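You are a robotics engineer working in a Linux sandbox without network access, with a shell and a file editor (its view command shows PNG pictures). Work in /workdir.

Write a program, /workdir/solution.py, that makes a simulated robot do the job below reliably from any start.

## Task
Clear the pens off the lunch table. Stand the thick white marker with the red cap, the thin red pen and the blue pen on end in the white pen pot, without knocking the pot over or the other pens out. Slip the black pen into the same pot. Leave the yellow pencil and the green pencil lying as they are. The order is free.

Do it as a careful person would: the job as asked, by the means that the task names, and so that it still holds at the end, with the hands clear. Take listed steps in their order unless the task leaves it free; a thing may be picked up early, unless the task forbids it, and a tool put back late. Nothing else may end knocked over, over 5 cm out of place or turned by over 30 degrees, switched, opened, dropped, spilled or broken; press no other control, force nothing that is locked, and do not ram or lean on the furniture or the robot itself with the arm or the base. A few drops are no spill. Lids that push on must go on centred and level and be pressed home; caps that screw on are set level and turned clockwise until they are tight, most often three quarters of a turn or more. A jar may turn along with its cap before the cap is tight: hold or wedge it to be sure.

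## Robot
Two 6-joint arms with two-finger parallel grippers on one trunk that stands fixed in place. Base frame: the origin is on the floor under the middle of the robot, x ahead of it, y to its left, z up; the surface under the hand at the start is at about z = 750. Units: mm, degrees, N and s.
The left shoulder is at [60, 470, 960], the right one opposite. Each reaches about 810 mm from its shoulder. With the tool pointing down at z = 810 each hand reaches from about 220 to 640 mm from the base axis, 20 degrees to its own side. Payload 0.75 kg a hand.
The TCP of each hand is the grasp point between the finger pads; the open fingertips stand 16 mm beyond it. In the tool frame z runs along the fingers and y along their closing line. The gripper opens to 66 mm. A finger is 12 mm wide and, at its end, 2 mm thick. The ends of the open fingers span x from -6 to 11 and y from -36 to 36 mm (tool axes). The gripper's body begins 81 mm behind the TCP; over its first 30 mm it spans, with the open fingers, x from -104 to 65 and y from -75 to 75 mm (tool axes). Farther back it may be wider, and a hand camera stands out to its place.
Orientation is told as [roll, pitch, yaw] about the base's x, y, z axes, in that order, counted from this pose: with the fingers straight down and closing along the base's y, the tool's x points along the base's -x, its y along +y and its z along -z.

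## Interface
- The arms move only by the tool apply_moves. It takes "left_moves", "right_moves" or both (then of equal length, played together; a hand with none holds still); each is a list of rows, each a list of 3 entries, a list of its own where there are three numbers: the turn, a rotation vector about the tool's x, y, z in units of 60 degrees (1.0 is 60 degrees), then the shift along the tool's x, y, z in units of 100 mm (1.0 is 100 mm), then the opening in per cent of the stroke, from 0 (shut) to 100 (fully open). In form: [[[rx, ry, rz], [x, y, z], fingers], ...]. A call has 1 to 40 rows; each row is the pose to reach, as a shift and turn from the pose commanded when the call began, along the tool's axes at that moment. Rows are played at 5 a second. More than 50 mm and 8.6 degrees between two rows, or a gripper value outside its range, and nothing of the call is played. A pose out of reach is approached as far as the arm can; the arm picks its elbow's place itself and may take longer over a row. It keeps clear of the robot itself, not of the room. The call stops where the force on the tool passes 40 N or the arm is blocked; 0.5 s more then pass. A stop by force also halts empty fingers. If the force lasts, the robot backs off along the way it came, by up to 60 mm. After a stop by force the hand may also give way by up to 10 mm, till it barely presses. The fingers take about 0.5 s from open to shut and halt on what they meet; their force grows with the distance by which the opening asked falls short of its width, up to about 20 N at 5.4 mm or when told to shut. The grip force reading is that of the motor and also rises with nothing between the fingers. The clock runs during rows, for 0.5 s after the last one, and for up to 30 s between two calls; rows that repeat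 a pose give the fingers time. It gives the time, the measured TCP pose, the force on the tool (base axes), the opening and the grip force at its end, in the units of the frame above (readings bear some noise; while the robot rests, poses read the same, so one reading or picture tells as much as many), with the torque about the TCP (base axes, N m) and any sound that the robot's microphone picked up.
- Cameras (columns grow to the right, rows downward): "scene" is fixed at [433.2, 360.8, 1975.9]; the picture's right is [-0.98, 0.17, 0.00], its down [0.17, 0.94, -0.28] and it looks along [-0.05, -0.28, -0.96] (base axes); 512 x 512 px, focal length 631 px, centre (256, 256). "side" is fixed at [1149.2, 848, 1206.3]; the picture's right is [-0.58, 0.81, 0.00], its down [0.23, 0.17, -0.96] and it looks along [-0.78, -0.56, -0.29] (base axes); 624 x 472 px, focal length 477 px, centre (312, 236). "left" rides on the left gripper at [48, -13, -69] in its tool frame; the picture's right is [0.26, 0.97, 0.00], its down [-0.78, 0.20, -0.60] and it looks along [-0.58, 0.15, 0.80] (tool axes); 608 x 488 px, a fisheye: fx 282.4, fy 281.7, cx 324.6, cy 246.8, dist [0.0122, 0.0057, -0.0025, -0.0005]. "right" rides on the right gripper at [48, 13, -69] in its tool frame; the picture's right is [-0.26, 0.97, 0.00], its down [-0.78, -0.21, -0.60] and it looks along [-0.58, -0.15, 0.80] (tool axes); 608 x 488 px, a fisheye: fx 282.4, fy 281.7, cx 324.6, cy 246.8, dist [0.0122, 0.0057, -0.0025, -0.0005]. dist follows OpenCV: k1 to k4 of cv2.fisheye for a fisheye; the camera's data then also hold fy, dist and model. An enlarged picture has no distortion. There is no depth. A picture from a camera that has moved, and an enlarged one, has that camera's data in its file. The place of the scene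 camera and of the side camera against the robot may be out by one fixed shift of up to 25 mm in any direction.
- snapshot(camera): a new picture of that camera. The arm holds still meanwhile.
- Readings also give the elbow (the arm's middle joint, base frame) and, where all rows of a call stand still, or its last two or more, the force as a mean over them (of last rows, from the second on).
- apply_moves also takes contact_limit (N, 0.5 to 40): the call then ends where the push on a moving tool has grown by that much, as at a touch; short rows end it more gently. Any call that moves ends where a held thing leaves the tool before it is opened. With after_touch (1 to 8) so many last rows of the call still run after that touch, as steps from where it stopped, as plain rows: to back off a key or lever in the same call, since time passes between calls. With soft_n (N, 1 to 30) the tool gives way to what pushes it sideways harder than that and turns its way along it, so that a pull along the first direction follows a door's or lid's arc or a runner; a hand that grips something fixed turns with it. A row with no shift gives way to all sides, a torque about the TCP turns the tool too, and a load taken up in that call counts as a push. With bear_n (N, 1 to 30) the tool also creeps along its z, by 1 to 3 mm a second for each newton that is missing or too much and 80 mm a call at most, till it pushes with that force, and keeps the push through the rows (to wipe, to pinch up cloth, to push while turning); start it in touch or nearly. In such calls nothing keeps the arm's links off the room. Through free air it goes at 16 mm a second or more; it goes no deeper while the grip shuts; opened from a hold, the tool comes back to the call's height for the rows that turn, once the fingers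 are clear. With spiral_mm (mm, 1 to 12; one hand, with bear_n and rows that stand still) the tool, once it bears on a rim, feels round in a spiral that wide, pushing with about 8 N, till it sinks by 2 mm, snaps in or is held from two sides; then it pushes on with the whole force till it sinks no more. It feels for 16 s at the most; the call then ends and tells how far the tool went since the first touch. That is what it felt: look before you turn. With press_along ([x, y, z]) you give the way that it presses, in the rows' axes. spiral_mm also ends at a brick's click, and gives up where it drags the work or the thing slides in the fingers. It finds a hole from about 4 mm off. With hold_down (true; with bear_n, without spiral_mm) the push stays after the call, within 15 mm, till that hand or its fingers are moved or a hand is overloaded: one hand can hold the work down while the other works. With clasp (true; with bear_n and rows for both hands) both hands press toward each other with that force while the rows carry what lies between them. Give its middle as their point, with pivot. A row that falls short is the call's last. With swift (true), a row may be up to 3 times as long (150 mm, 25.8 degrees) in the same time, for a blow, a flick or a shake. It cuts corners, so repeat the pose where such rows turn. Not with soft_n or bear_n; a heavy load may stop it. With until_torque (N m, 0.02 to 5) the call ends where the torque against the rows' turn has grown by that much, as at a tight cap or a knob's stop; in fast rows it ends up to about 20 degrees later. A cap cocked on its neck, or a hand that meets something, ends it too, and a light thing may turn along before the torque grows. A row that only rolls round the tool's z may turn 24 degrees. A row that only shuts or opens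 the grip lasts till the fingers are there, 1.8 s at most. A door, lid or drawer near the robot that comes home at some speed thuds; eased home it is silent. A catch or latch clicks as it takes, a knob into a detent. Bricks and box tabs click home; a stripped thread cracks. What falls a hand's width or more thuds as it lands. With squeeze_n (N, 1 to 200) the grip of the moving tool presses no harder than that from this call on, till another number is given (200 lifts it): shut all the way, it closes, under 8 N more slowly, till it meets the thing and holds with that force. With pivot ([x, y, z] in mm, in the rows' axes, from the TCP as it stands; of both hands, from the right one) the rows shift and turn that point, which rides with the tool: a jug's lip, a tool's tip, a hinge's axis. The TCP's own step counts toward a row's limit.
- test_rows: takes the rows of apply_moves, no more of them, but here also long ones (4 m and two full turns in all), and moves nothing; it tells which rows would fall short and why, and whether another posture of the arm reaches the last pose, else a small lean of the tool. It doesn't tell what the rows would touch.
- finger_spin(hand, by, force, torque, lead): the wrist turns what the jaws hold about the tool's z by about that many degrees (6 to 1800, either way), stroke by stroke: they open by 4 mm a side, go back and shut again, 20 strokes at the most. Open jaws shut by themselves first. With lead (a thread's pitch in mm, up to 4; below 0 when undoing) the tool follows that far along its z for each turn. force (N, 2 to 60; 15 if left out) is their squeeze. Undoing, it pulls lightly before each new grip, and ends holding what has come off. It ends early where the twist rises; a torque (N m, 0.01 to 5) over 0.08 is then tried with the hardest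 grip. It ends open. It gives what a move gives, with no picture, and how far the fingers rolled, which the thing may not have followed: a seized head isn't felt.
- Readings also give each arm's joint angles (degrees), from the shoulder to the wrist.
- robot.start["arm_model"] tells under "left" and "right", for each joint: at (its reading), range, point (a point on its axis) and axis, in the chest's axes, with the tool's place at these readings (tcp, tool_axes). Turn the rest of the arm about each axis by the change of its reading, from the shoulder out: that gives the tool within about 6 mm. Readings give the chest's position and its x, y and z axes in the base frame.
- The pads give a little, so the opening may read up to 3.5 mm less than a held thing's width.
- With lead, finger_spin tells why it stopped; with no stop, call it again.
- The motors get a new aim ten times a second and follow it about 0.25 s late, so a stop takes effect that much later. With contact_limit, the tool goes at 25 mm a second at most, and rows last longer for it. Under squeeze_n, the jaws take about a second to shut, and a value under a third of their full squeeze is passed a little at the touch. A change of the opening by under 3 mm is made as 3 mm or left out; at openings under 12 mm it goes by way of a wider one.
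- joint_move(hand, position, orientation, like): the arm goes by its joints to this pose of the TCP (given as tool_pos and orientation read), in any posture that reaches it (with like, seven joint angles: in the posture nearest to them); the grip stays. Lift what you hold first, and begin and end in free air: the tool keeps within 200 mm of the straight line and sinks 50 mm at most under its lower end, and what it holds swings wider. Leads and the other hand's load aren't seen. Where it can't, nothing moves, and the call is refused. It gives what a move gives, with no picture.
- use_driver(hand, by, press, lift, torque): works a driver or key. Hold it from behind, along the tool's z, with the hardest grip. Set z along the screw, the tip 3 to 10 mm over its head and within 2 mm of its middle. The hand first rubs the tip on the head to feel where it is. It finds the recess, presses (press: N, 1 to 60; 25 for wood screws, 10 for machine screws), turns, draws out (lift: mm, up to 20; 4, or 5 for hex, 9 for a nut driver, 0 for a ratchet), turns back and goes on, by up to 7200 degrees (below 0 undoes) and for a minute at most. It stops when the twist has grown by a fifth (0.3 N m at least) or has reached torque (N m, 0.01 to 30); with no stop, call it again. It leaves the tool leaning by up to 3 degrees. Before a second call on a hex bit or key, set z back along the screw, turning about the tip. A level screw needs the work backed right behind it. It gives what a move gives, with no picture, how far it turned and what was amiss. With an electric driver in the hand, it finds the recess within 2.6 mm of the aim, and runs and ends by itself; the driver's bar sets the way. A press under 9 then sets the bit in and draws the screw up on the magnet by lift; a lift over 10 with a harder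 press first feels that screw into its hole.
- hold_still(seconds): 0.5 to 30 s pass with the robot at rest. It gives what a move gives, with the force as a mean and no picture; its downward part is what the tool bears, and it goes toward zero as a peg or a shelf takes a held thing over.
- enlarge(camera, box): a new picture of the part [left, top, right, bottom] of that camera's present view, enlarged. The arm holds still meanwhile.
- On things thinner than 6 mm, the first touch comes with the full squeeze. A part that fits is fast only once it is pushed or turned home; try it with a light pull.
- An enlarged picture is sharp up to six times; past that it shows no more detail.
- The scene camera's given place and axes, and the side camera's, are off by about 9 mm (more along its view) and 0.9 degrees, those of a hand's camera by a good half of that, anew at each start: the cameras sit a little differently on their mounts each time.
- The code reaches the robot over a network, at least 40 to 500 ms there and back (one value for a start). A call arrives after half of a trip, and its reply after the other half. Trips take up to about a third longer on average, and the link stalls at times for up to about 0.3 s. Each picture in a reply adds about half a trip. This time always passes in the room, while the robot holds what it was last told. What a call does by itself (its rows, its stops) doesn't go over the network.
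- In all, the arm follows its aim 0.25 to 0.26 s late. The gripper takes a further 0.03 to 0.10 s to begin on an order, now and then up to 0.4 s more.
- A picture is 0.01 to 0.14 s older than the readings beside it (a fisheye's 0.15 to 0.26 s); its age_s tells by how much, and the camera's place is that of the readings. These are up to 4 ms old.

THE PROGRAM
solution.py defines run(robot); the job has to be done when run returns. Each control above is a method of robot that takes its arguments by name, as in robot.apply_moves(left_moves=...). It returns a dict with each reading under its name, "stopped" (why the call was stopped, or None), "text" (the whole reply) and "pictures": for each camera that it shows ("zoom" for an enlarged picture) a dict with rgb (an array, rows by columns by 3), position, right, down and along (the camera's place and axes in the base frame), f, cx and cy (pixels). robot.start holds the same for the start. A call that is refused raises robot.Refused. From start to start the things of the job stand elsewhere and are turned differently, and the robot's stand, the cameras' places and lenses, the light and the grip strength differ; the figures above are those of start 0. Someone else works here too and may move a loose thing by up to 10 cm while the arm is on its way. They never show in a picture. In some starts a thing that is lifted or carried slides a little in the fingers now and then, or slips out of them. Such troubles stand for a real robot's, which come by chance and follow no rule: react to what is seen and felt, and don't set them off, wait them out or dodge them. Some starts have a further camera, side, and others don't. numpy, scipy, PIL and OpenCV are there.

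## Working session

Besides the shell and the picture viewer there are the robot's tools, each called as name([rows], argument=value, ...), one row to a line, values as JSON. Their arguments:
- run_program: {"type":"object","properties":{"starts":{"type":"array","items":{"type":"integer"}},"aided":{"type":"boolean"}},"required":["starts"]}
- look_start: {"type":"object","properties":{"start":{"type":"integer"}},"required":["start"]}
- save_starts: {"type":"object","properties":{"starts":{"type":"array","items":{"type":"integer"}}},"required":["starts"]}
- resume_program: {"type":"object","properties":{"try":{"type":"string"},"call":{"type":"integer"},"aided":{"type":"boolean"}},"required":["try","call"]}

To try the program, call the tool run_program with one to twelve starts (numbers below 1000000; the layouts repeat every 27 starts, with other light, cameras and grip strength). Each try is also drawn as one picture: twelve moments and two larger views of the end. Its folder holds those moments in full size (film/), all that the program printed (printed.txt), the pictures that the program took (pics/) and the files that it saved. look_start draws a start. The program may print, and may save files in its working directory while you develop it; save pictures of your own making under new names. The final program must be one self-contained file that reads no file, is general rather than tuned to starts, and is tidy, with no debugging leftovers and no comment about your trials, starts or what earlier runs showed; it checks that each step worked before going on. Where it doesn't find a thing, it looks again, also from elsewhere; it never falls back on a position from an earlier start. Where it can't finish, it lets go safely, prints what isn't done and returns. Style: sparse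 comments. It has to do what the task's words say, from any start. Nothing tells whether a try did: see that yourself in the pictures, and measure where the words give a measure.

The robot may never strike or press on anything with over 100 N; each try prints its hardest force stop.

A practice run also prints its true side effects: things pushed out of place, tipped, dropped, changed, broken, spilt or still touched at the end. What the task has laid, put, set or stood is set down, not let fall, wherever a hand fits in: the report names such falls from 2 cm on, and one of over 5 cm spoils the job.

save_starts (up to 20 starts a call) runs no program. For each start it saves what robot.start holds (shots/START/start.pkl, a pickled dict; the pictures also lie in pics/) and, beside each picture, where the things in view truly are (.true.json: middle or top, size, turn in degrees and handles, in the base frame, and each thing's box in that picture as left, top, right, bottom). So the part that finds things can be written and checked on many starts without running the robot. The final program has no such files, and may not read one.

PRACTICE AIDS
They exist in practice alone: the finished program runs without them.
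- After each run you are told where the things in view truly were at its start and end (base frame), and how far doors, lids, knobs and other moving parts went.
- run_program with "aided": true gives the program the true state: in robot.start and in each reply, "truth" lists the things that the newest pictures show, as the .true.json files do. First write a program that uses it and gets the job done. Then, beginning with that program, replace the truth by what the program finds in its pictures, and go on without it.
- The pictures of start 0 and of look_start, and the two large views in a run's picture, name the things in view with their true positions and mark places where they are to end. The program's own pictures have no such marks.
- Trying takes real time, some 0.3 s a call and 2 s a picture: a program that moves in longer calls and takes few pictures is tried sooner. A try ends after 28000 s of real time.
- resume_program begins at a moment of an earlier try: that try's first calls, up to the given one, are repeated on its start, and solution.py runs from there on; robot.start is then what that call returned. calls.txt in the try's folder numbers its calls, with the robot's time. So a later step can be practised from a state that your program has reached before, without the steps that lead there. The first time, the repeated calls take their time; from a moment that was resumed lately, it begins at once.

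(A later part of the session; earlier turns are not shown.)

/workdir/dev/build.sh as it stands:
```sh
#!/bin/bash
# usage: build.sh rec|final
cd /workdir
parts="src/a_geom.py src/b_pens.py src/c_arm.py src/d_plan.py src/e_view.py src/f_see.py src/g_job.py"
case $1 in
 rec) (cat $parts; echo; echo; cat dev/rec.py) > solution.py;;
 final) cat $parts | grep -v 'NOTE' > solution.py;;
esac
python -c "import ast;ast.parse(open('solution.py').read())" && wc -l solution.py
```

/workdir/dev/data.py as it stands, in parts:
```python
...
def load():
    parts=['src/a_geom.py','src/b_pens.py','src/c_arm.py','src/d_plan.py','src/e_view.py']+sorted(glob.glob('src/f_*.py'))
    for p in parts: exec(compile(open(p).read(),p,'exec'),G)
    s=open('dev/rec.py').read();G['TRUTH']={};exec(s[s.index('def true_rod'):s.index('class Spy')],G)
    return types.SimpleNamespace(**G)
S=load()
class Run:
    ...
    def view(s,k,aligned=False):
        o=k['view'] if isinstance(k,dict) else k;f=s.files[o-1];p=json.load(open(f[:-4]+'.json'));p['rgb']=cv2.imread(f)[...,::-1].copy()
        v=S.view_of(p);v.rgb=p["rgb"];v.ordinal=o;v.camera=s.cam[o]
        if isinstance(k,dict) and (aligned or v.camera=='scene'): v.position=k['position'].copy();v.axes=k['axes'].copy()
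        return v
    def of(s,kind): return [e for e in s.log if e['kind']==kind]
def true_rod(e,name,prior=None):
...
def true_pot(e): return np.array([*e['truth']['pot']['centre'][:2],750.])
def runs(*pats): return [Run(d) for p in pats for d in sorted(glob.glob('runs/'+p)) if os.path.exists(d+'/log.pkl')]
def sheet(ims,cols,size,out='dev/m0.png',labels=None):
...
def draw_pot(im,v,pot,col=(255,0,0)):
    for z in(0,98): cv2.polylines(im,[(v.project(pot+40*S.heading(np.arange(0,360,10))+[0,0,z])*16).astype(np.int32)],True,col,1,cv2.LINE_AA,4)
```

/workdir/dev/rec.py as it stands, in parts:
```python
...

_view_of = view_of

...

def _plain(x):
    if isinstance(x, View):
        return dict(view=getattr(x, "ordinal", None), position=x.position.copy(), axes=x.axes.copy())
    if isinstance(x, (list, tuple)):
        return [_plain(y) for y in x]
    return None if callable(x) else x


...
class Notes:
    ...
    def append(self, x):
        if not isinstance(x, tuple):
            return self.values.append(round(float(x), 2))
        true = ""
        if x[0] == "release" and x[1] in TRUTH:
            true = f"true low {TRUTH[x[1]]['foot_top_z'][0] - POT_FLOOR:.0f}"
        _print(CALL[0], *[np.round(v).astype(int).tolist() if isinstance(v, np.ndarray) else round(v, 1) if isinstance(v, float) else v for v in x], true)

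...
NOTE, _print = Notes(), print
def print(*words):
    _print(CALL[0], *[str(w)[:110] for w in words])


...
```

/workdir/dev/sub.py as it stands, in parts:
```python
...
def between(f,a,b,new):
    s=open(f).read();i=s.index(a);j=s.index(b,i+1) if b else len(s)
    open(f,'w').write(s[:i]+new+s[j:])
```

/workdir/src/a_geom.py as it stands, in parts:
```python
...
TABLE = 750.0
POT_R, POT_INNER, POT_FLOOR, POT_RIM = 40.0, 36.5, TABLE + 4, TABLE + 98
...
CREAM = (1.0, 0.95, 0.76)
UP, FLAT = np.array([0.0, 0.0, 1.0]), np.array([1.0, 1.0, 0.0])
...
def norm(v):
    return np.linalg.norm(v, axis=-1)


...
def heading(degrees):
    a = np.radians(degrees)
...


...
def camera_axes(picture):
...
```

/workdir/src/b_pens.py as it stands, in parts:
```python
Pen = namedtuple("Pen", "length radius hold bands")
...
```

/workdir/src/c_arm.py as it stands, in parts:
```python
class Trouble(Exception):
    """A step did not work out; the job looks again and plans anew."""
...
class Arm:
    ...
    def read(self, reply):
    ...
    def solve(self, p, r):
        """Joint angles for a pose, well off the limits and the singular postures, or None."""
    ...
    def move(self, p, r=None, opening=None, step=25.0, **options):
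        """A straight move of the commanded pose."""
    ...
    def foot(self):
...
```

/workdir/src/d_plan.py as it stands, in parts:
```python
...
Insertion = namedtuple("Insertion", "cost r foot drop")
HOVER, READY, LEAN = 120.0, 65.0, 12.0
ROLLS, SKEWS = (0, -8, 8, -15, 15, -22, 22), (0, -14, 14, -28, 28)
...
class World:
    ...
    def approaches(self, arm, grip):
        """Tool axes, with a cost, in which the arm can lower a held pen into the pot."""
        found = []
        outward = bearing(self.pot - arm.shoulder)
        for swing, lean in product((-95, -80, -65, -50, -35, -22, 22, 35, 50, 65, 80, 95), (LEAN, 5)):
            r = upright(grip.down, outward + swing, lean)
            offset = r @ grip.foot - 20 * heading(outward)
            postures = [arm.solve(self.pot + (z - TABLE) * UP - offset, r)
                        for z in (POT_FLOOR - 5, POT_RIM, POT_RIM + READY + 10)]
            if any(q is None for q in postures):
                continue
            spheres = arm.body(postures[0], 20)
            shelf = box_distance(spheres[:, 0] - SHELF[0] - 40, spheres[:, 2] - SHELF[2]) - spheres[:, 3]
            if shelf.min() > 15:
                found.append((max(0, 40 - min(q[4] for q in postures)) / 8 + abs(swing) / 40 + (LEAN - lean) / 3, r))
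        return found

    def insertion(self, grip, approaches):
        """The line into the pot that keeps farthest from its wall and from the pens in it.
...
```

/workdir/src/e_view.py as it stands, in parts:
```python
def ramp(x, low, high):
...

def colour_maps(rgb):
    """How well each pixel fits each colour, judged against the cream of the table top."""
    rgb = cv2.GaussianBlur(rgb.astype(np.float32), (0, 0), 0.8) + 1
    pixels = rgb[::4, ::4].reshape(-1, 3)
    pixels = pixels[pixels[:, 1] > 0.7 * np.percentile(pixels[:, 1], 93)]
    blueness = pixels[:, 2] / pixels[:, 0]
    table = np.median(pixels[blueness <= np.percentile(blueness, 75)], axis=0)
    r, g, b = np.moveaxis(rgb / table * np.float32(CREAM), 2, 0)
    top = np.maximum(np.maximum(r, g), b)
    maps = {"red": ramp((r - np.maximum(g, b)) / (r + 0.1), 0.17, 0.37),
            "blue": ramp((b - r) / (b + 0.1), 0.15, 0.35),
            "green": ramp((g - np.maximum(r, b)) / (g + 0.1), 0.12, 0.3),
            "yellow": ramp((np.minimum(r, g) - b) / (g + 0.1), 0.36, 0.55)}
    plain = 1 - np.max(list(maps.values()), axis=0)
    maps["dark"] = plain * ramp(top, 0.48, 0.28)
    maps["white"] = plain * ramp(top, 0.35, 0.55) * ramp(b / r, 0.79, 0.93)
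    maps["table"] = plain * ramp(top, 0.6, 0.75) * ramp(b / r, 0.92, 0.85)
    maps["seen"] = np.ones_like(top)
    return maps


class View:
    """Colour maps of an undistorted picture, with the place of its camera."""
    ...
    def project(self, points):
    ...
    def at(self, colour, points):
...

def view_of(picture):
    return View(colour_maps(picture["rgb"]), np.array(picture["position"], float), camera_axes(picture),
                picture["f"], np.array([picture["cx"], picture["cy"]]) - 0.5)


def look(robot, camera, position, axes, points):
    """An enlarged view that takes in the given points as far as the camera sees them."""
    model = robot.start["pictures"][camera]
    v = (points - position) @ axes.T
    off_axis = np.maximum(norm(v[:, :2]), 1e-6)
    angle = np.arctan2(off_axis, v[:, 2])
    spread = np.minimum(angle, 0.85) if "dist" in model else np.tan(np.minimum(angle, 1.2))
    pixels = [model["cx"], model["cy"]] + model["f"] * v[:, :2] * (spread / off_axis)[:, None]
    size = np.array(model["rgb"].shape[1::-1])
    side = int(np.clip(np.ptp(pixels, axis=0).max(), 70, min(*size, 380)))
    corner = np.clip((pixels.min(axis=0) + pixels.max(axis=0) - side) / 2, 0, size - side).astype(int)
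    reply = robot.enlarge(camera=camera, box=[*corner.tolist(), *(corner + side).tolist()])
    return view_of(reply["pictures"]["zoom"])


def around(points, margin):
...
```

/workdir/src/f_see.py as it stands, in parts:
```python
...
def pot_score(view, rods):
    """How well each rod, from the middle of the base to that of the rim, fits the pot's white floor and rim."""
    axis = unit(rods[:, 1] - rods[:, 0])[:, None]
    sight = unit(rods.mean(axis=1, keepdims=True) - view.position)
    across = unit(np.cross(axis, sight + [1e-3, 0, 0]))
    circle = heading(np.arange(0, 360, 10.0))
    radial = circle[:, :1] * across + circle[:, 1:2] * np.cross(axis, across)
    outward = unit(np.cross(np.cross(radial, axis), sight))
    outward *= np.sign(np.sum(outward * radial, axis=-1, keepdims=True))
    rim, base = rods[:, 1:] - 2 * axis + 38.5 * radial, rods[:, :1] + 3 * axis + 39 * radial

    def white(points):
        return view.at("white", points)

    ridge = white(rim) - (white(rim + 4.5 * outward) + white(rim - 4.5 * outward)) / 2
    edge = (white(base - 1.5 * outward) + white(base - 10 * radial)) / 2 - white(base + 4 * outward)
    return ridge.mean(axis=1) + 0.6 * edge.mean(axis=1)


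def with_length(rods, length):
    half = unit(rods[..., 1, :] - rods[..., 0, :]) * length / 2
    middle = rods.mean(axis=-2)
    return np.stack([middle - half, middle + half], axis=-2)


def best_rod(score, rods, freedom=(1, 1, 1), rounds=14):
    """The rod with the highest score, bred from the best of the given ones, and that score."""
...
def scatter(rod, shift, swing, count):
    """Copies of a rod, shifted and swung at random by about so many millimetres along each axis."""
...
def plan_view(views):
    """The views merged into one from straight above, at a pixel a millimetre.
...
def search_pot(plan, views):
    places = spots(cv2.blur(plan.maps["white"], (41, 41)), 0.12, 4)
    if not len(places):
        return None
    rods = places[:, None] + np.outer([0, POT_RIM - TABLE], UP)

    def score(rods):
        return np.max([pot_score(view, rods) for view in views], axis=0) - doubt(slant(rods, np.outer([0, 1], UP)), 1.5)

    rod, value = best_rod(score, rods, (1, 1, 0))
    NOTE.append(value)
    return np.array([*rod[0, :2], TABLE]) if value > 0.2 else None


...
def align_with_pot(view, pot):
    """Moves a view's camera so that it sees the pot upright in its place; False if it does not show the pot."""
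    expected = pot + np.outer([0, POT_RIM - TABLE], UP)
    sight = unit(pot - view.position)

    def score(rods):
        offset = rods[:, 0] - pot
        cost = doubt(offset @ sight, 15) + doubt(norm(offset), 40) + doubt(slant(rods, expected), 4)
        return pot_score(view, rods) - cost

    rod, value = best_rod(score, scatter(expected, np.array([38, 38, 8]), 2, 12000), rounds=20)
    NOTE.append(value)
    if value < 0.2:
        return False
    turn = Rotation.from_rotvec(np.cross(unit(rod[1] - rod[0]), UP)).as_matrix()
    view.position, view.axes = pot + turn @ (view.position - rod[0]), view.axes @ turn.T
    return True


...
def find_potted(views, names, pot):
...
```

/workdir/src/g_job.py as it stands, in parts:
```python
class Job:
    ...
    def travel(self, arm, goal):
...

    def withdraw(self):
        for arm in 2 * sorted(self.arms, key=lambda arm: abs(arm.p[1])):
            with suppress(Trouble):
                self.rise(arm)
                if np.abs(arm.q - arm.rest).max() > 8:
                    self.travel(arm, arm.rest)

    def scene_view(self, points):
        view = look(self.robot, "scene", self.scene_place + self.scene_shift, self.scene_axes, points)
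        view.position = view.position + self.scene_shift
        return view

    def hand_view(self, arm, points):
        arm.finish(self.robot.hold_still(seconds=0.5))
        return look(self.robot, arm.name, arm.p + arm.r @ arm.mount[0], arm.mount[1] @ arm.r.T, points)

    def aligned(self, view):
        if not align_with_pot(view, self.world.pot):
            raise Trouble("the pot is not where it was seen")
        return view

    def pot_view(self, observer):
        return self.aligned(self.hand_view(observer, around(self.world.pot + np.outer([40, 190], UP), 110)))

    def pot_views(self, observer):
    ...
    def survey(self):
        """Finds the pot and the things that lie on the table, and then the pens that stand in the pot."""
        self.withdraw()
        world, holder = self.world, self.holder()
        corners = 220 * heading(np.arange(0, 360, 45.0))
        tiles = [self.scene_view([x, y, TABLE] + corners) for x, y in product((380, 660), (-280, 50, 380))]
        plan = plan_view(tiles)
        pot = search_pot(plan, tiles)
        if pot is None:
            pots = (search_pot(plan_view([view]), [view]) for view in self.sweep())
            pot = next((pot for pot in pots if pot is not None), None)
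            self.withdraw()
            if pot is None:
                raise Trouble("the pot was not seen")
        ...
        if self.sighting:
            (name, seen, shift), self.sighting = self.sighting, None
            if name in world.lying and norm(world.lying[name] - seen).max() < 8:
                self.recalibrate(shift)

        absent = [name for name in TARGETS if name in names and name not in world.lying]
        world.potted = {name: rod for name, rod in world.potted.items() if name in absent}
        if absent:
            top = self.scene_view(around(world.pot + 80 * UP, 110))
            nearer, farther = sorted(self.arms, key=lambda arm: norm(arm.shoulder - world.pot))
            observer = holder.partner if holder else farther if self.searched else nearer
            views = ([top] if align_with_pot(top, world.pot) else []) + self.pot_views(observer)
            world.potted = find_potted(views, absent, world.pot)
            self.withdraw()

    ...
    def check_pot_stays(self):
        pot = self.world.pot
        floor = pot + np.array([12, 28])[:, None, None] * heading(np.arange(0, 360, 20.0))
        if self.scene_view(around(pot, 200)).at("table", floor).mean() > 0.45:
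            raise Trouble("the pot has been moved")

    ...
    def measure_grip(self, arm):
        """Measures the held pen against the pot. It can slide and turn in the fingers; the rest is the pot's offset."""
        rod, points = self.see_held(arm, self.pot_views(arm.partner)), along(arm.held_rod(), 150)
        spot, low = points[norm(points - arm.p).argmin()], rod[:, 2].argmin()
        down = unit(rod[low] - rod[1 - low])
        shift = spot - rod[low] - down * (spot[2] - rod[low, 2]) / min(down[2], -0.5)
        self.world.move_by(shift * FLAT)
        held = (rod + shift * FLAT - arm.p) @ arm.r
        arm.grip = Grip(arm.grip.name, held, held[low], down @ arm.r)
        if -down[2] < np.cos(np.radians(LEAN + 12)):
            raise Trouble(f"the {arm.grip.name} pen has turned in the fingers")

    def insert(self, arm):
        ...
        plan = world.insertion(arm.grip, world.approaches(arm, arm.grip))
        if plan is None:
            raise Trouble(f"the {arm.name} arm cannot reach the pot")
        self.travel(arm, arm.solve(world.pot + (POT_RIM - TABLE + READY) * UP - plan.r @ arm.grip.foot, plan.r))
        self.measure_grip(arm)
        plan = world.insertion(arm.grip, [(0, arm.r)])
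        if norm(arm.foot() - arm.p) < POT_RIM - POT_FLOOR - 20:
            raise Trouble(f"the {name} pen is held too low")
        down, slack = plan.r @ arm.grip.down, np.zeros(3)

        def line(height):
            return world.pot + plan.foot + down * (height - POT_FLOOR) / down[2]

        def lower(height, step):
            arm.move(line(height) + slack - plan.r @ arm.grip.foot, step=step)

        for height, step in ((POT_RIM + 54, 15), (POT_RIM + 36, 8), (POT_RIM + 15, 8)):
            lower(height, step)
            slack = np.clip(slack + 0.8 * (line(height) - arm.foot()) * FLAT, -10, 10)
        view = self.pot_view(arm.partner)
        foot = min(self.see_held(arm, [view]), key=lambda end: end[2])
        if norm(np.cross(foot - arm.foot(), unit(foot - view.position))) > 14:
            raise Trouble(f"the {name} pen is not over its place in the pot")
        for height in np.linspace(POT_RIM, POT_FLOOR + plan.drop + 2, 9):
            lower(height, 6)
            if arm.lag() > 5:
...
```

```bash
cd /workdir && python - <<'E'
import sys;sys.path.insert(0,'dev');from sub import *
between('src/e_view.py','def colour_maps','    top = np','''def table_colour(rgb):
    pixels = rgb[::4, ::4].reshape(-1, 3).astype(np.float32) + 1
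    pixels = pixels[pixels[:, 1] > 0.72 * np.percentile(pixels[:, 1], 98)]
    blueness = pixels[:, 2] / pixels[:, 0]
    return np.median(pixels[blueness <= np.percentile(blueness, 75)], axis=0)


def colour_maps(rgb, table):
    """How well each pixel fits each colour, judged against the cream of the table top."""
    rgb = cv2.GaussianBlur(rgb.astype(np.float32), (0, 0), 0.8) + 1
    r, g, b = np.moveaxis(rgb / table * np.float32(CREAM), 2, 0)
''')
sub('src/e_view.py',
('ramp(b / r, 0.79, 0.93)','ramp(b / r, 0.79, 0.89)'),
('ramp(b / r, 0.92, 0.85)','ramp(b / r, 0.85, 0.81)'),
('''    maps["seen"] = np.ones_like(top)
''','''    maps["shine"], maps["seen"] = np.log(b + 0.03), np.ones_like(top)
'''),
('''def view_of(picture):
    return View(colour_maps(picture["rgb"]), np.array(picture["position"], float), camera_axes(picture),
                picture["f"], np.array([picture["cx"], picture["cy"]]) - 0.5)
''','''def views_of(pictures):
    """Views from pictures that one camera took in the same light."""
    table = table_colour(np.vstack([picture["rgb"].reshape(-1, 16, 3) for picture in pictures]))
    return [View(colour_maps(picture["rgb"], table), np.array(picture["position"], float), camera_axes(picture),
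                 picture["f"], np.array([picture["cx"], picture["cy"]]) - 0.5) for picture in pictures]
'''))
between('src/f_see.py','    rim, base = rods','def with_length','''    rim, lip = rods[:, 1:] - 2 * axis + 38.8 * radial, rods[:, :1] + 7 * axis + 39.4 * radial

    def ridge(colour, ring, width):
        inner, middle, outer = (view.at(colour, ring + k * width * outward) for k in (-1, 0, 1))
        return middle - np.maximum(inner, outer)

    shine = 0.45 * ramp(ridge("shine", rim, 3.5), 0, 0.08) + 0.3 * ramp(ridge("shine", lip, 3), 0, 0.08)
    floor = view.at("white", lip - 10 * radial) - view.at("white", lip + 7 * outward)
    return np.mean(shine + 0.35 * np.maximum(ridge("white", rim, 4.5), 0) + 0.25 * floor, axis=1)


''')
sub('src/f_see.py',("fits the pot's white floor and rim.","fits the pot's white floor and two bright rings."))
sub('dev/data.py',
('''        v=S.view_of(p);''','''        v=S.views_of([p])[0];'''),
('''    def of(s,kind)''','''    def tiles(s,ks):
        P=[]
        for k in ks:
            f=s.files[k['view']-1];p=json.load(open(f[:-4]+'.json'));p['rgb']=cv2.imread(f)[...,::-1].copy();p['position']=k['position'];P.append(p)
        V=S.views_of(P)
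        for v,p in zip(V,P): v.rgb=p['rgb']
        return V
    def of(s,kind)'''))
E
python -c "
import cv2,glob
print({cv2.imread(f).shape for f in glob.glob('runs/013_start28/pics/*zoom.png')})"
cat > dev/t_pot2.py <<'E'
import sys;sys.path.insert(0,'dev');from data import *
for r in runs(*sys.argv[1:]):
    out=[]
    E=[(e,e['arguments'][0]) for e in r.of('read_table')][::3]+[(e,e['arguments'][1]) for e in r.of('search_pot')]
    for e,ks in (E if len(E)<9 else E[::2]):
        V=r.tiles(ks);plan=S.plan_view(V);S.NOTE.clear();p=S.search_pot(plan,V)
        if not S.NOTE: continue
        d=np.linalg.norm(p-true_pot(e)) if p is not None else -1
        out.append(f"{len(V)}v {S.NOTE[0]:.2f}/{d:.0f}")
    print(r.name,' | '.join(out))
E
python dev/t_pot2.py '013*' '010*' '009*'
```

```text
{(608, 608, 3), (512, 512, 3)}
013_start28 6v 0.64/25 | 1v 0.10/-1 | 1v 0.12/-1 | 1v 0.99/26 | 1v 0.19/-1 | 1v 0.53/23
013_start47 6v 0.72/16 | 1v 0.15/-1 | 1v 0.62/19 | 1v 0.23/588 | 1v 0.23/617 | 1v 0.47/39
013_start55 6v 0.94/24 | 1v 0.12/-1 | 1v 0.11/-1 | 1v 0.87/24 | 1v 0.19/-1 | 1v 0.43/23
013_start63 6v 0.81/22 | 1v 0.11/-1 | 1v 0.71/15 | 1v 0.22/631 | 1v 0.20/654 | 1v 0.45/13
013_start79 6v 0.87/8 | 1v 0.11/-1 | 1v 0.57/14 | 1v 0.24/584 | 1v 0.19/-1 | 1v 0.50/14
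013_start8 6v 0.82/12 | 1v 0.12/-1 | 1v 0.11/-1 | 1v 0.87/7 | 1v 0.26/519 | 1v 0.20/-1 | 1v 0.58/36
010_start1 6v 0.54/9 | 6v 0.52/12 | 6v 0.51/12 | 6v 0.53/5 | 6v 0.46/8 | 6v 0.45/4
010_start3 6v 0.93/30 | 6v 0.86/14 | 6v 0.89/8 | 6v 0.83/5 | 6v 0.83/5 | 6v 0.82/6
009_start12 6v 0.79/10 | 6v 0.78/10 | 6v 0.66/10
009_start2 6v 0.90/13 | 6v 0.84/13 | 6v 0.82/13 | 6v 0.75/13
009_start20 6v 0.71/17 | 6v 0.71/17 | 6v 0.68/17
009_start6 6v 1.02/15 | 6v 0.95/14 | 6v 0.82/14
```

```bash
cd /workdir && python - <<'E'
import sys;sys.path.insert(0,'dev');from sub import *
sub('src/e_view.py',
('''def table_colour(rgb):
    pixels = rgb[::4, ::4].reshape(-1, 3).astype(np.float32) + 1
''','''def table_colour(pictures):
    pixels = np.vstack([picture["rgb"][::4, ::4].reshape(-1, 3) for picture in pictures]).astype(np.float32) + 1
'''),
('table = table_colour(np.vstack([picture["rgb"].reshape(-1, 16, 3) for picture in pictures]))','table = table_colour(pictures)'),
('"""An enlarged view that','"""An enlarged picture that'),
('''    reply = robot.enlarge(camera=camera, box=[*corner.tolist(), *(corner + side).tolist()])
    return view_of(reply["pictures"]["zoom"])
''','''    return robot.enlarge(camera=camera, box=[*corner.tolist(), *(corner + side).tolist()])["pictures"]["zoom"]
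'''))
sub('src/f_see.py',
('if value > 0.2 else None','if value > 0.33 else None'),
('if value < 0.2:','if value < 0.3:'))
sub('src/g_job.py',
('''    def scene_view(self, points):
        view = look(self.robot, "scene", self.scene_place + self.scene_shift, self.scene_axes, points)
        view.position = view.position + self.scene_shift
        return view
''','''    def scene_views(self, *regions):
        place = self.scene_place + self.scene_shift
        views = views_of([look(self.robot, "scene", place, self.scene_axes, points) for points in regions])
        for view in views:
            view.position = view.position + self.scene_shift
        return views
'''),
('''        return look(self.robot, arm.name, arm.p + arm.r @ arm.mount[0], arm.mount[1] @ arm.r.T, points)

    def aligned(self, view):
        if not align_with_pot(view, self.world.pot):
            raise Trouble("the pot is not where it was seen")
        return view

    def pot_view(self, observer):
        return self.aligned(self.hand_view(observer, around(self.world.pot + np.outer([40, 190], UP), 110)))
''','''        return views_of([look(self.robot, arm.name, arm.p + arm.r @ arm.mount[0], arm.mount[1] @ arm.r.T, points)])[0]

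    def pot_view(self, observer):
        view = self.hand_view(observer, around(self.world.pot + np.outer([40, 190], UP), 110))
        if not align_with_pot(view, self.world.pot):
            raise Trouble("the pot is not where it was seen")
        return view
'''),
('tiles = [self.scene_view([x, y, TABLE] + corners) for x, y in product((380, 660), (-280, 50, 380))]',
 'tiles = self.scene_views(*([x, y, TABLE] + corners for x, y in product((380, 660), (-280, 50, 380))))'),
('''            top = self.scene_view(around(world.pot + 80 * UP, 110))
''','''            views = [view for view in self.scene_views(around(world.pot + 80 * UP, 110)) if align_with_pot(view, world.pot)]
'''),
('''            views = ([top] if align_with_pot(top, world.pot) else []) + self.pot_views(observer)
            world.potted = find_potted(views, absent, world.pot)
''','''            world.potted = find_potted(views + self.pot_views(observer), absent, world.pot)
'''),
('self.scene_view(around(pot, 200)).at("table", floor).mean() > 0.45','self.scene_views(around(pot, 200))[0].at("table", floor).mean() > 0.5'))
between('src/g_job.py','        if -down[2] < np.cos','        down, slack =','''
    def line_up(self, arm):
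        """Brings the held pen over the pot, leaning as it should, and returns its line into the pot."""
        world, name = self.world, arm.grip.name
        for _ in range(3):
            plan = world.insertion(arm.grip, world.approaches(arm, arm.grip))
            if plan is None or norm(arm.grip.foot) < POT_RIM - POT_FLOOR - 20:
                break
            intended = plan.r @ arm.grip.down
            self.withdraw([arm.partner])
            self.travel(arm, arm.solve(world.pot + (POT_RIM - TABLE + READY) * UP - plan.r @ arm.grip.foot, plan.r))
            self.measure_grip(arm)
            NOTE.append(("lean", name, float(np.degrees(norm(arm.r @ arm.grip.down - intended))), arm.foot() - world.pot, float(norm(arm.grip.foot))))
            if norm(arm.r @ arm.grip.down - intended) < np.radians(10) and norm(arm.grip.foot) > POT_RIM - POT_FLOOR - 20:
                return world.insertion(arm.grip, [(0, arm.r)])
        self.chances = 0
        raise Trouble(f"the {name} pen does not sit well in the fingers")

    def insert(self, arm):
        world, name = self.world, arm.grip.name
        plan = self.line_up(arm)
''')
sub('src/g_job.py',
('''        for height, step in ((POT_RIM + 54, 15), (POT_RIM + 36, 8), (POT_RIM + 15, 8)):
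''','''        # The arm sags as it moves sideways and tracks well only on its way down, so the line is entered from above.
        arm.move(arm.aim_p + (ENTRY - READY) * UP)
        lower(POT_RIM + ENTRY, 15)
        for height, step in ((POT_RIM + 60, 15), (POT_RIM + 38, 8), (POT_RIM + 15, 8)):
'''),
('''    def withdraw(self):
        for arm in 2 * sorted(self.arms, key=lambda arm: abs(arm.p[1])):''','''    def withdraw(self, arms=None):
        for arm in 2 * sorted(arms or self.arms, key=lambda arm: abs(arm.p[1])):'''))
sub('src/d_plan.py',('HOVER, READY, LEAN = 120.0, 65.0, 12.0','HOVER, READY, ENTRY, LEAN = 120.0, 70.0, 110.0, 12.0'),
('POT_RIM, POT_RIM + READY + 10)]','POT_RIM, POT_RIM + ENTRY)]'))
s=open('dev/rec.py').read()
a=s.index('_view_of = view_of');b=s.index('def _plain')
s=s[:a]+'''_views_of = views_of


def views_of(pictures):
    views = _views_of(pictures)
    for view, picture in zip(views, pictures):
        view.ordinal = picture.get("ordinal")
    return views


'''+s[b:]
open('dev/rec.py','w').write(s)
E
cat > dev/t_pot.py <<'E'
import sys;sys.path.insert(0,'dev');from data import *
ims=[];lab=[];T=[]
for r in runs(*sys.argv[1:]):
    out=[]
    for e in r.of('align_with_pot')[::2]:
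        v=r.view(e['arguments'][0]);pot=np.array(e['arguments'][1]);S.NOTE.clear();a0=v.axes.copy();t=time.time();ok=S.align_with_pot(v,pot);T.append(time.time()-t)
        tilt=np.degrees(np.linalg.norm(cv2.Rodrigues(a0.T@v.axes)[0]))
        out.append(f"{v.camera[0]}{S.NOTE[0]:.2f}/{tilt:.0f}")
        im=v.rgb.copy();draw_pot(im,v,pot);c=v.project(pot+[0,0,50]).astype(int);w=int(v.f*85/np.linalg.norm(pot-v.position));im=np.pad(im,((w,w),(w,w),(0,0)))[max(c[1],0):c[1]+2*w,max(c[0],0):c[0]+2*w]
        if im.size: ims.append((S.NOTE[0],im,f'{r.name[4:]} {v.ordinal} {S.NOTE[0]:.2f}'))
    print(r.name,' '.join(out))
ims.sort(key=lambda x:x[0]);print(len(ims),np.mean(T));pick=ims[:24]+ims[24::max(1,(len(ims)-24)//8)][:8]
sheet([i[1] for i in pick],8,235,labels=[i[2] for i in pick])
E
python dev/t_pot.py '009*' '010*' '013*'; python - <<'E'
import sys;sys.path.insert(0,'/workdir/dev');from data import *
r=runs('010_start1')[0]
for c in (106,132):
    e=[e for e in r.log if e['n']==c and 'picture' in e][0];k=r.of('align_with_pot');k=[x for x in k if x['n']<c and r.cam[x['arguments'][0]['view']]=='scene'][-1]
    v=r.view(e['picture']);v.position=k['arguments'][0]['position'];pot=np.array(k['arguments'][1])
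    print([round(float(v.at('table',pot+[d,0,0]+np.array([12,28])[:,None,None]*S.heading(np.arange(0,360,20.))).mean()),2) for d in (0,10,20,30,40,60,100)])
E
```

```text
009_start12 s0.93/1 s0.93/1 l1.10/3 l1.08/2 s0.91/1 l0.98/2 l0.61/2 s0.88/1 r1.00/5 r0.74/6 l0.95/2 l0.68/1 s0.81/1 l0.81/2
009_start2 s0.99/1 r1.05/3 r0.63/3 r0.98/4 r0.74/2 s0.95/1 r0.88/4 r0.73/2 s0.89/1 s0.88/1 s0.88/1 r0.85/2 r0.65/2 l0.73/7
009_start20 s1.14/1 s1.07/1 r1.13/4 r0.96/3 s1.05/1 r1.06/5 r0.71/4 s1.03/2 r1.10/4 r0.83/4 r0.63/1 r0.84/3 s0.97/1 l0.83/3
009_start6 s1.07/2 s1.07/1 r1.11/0 r0.78/0 l0.92/2 l0.98/2 s0.96/2 r0.95/0 r0.77/0 l0.92/1 l0.74/2 s0.90/2 l0.78/2
010_start1 r0.86/3 r0.81/2 l0.85/2 s0.72/1 l0.86/2 l0.87/2 s0.77/1 l0.88/2 l0.86/2 l0.80/2 l0.83/2 l0.83/2 l0.78/2 l0.72/2 l0.80/2 r0.73/3 r0.89/3 l0.03/0 l0.75/3
010_start3 r1.11/2 r0.99/3 l1.00/5 r0.93/3 r0.84/3 l0.84/5 s1.01/1 l1.00/4 l0.96/4 s1.02/1 l0.94/4 l0.96/4 s0.99/1 l0.91/4 l0.76/6 s0.99/1 l0.89/4 l0.77/6 l0.82/6 l0.81/5 l0.80/5
013_start28 s0.63/1 l1.04/2 r0.97/2
013_start47 s1.04/1 l1.09/3 r1.07/4
013_start55 s1.00/1 l1.02/2 r0.98/3
013_start63 s0.89/1 l1.02/3 r1.00/1
013_start79 s1.01/1 l1.03/3 r0.98/2
013_start8 s0.94/0 l1.13/1 r1.08/5
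113 0.342326390004791
[0.15, 0.19, 0.22, 0.31, 0.53, 0.79, 0.95]
[0.14, 0.19, 0.22, 0.31, 0.52, 0.79, 0.95]
```

View /workdir/dev/m0.png

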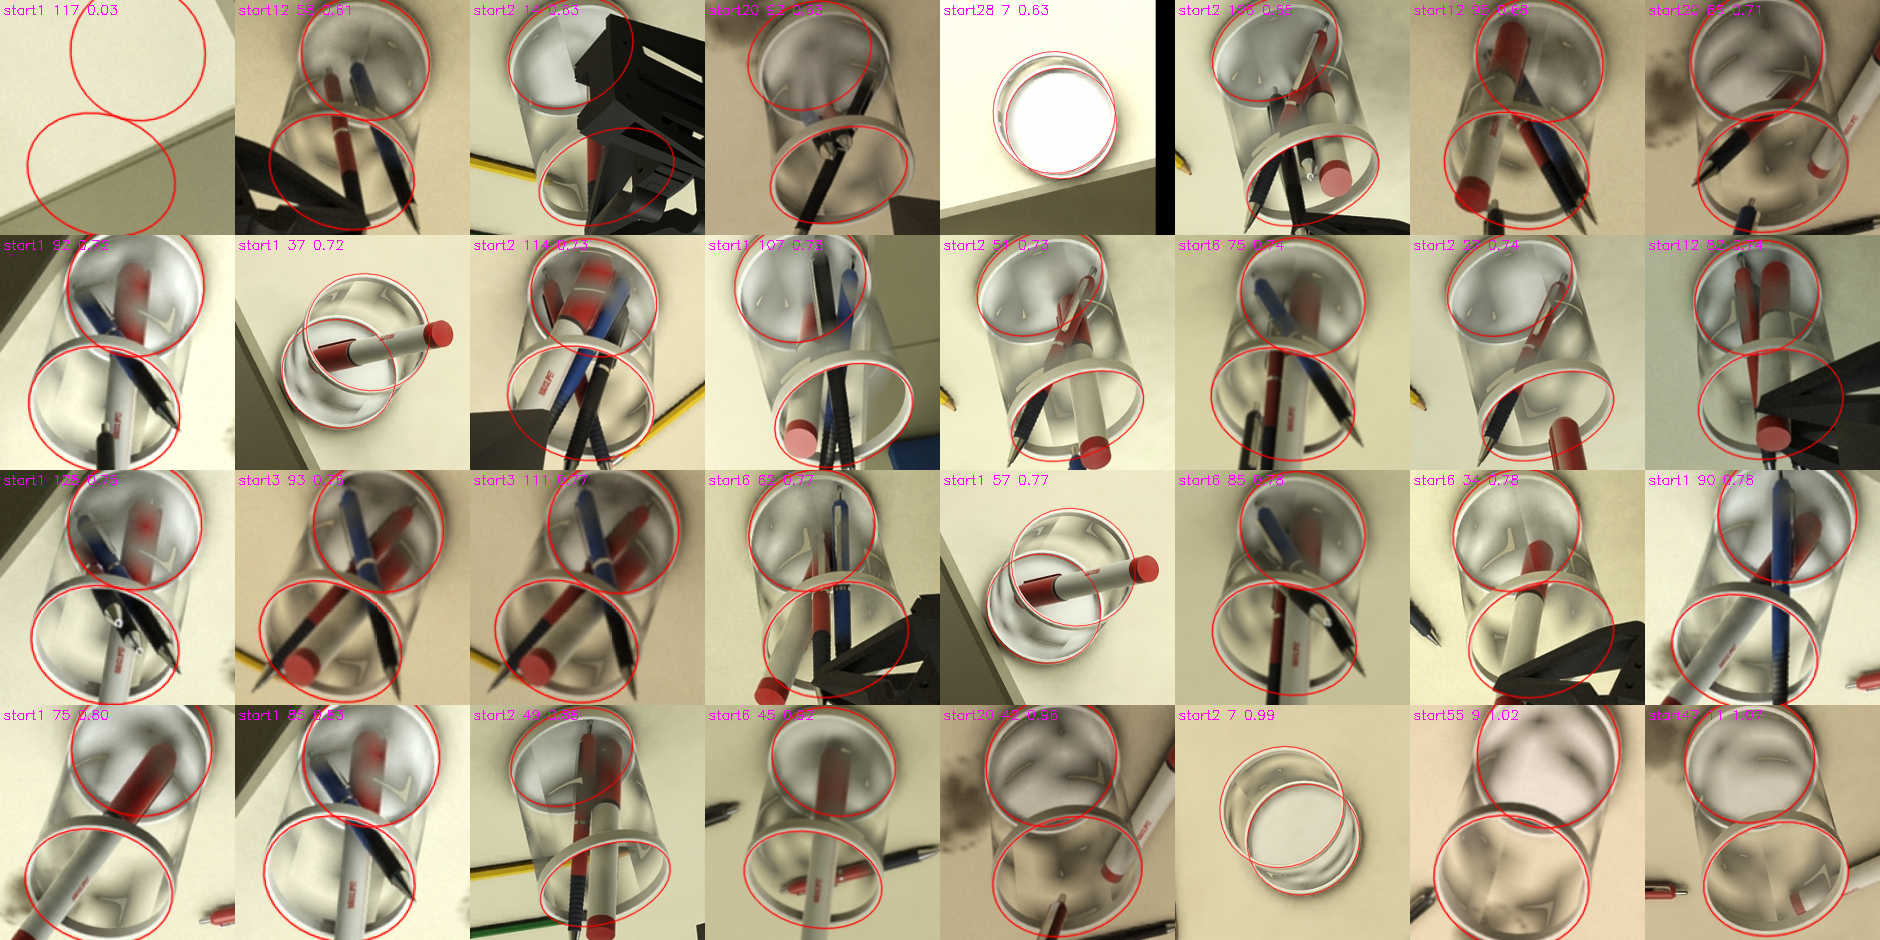

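```bash
cd /workdir && python - <<'E'
import sys;sys.path.insert(0,'dev');from sub import *
sub('src/f_see.py',
('''    rod, value = best_rod(score, scatter(expected, np.array([38, 38, 8]), 2, 12000), rounds=20)
''','''    rod, _ = best_rod(score, scatter(expected, np.array([38, 38, 8]), 2, 12000))
    rod, value = best_rod(score, np.concatenate([rod[None], scatter(rod, 6, 5, 6000)]), rounds=20)
'''),('if value < 0.3:','if value < 0.35:'))
E
dev/build.sh rec
```

```text
1216 solution.py
```

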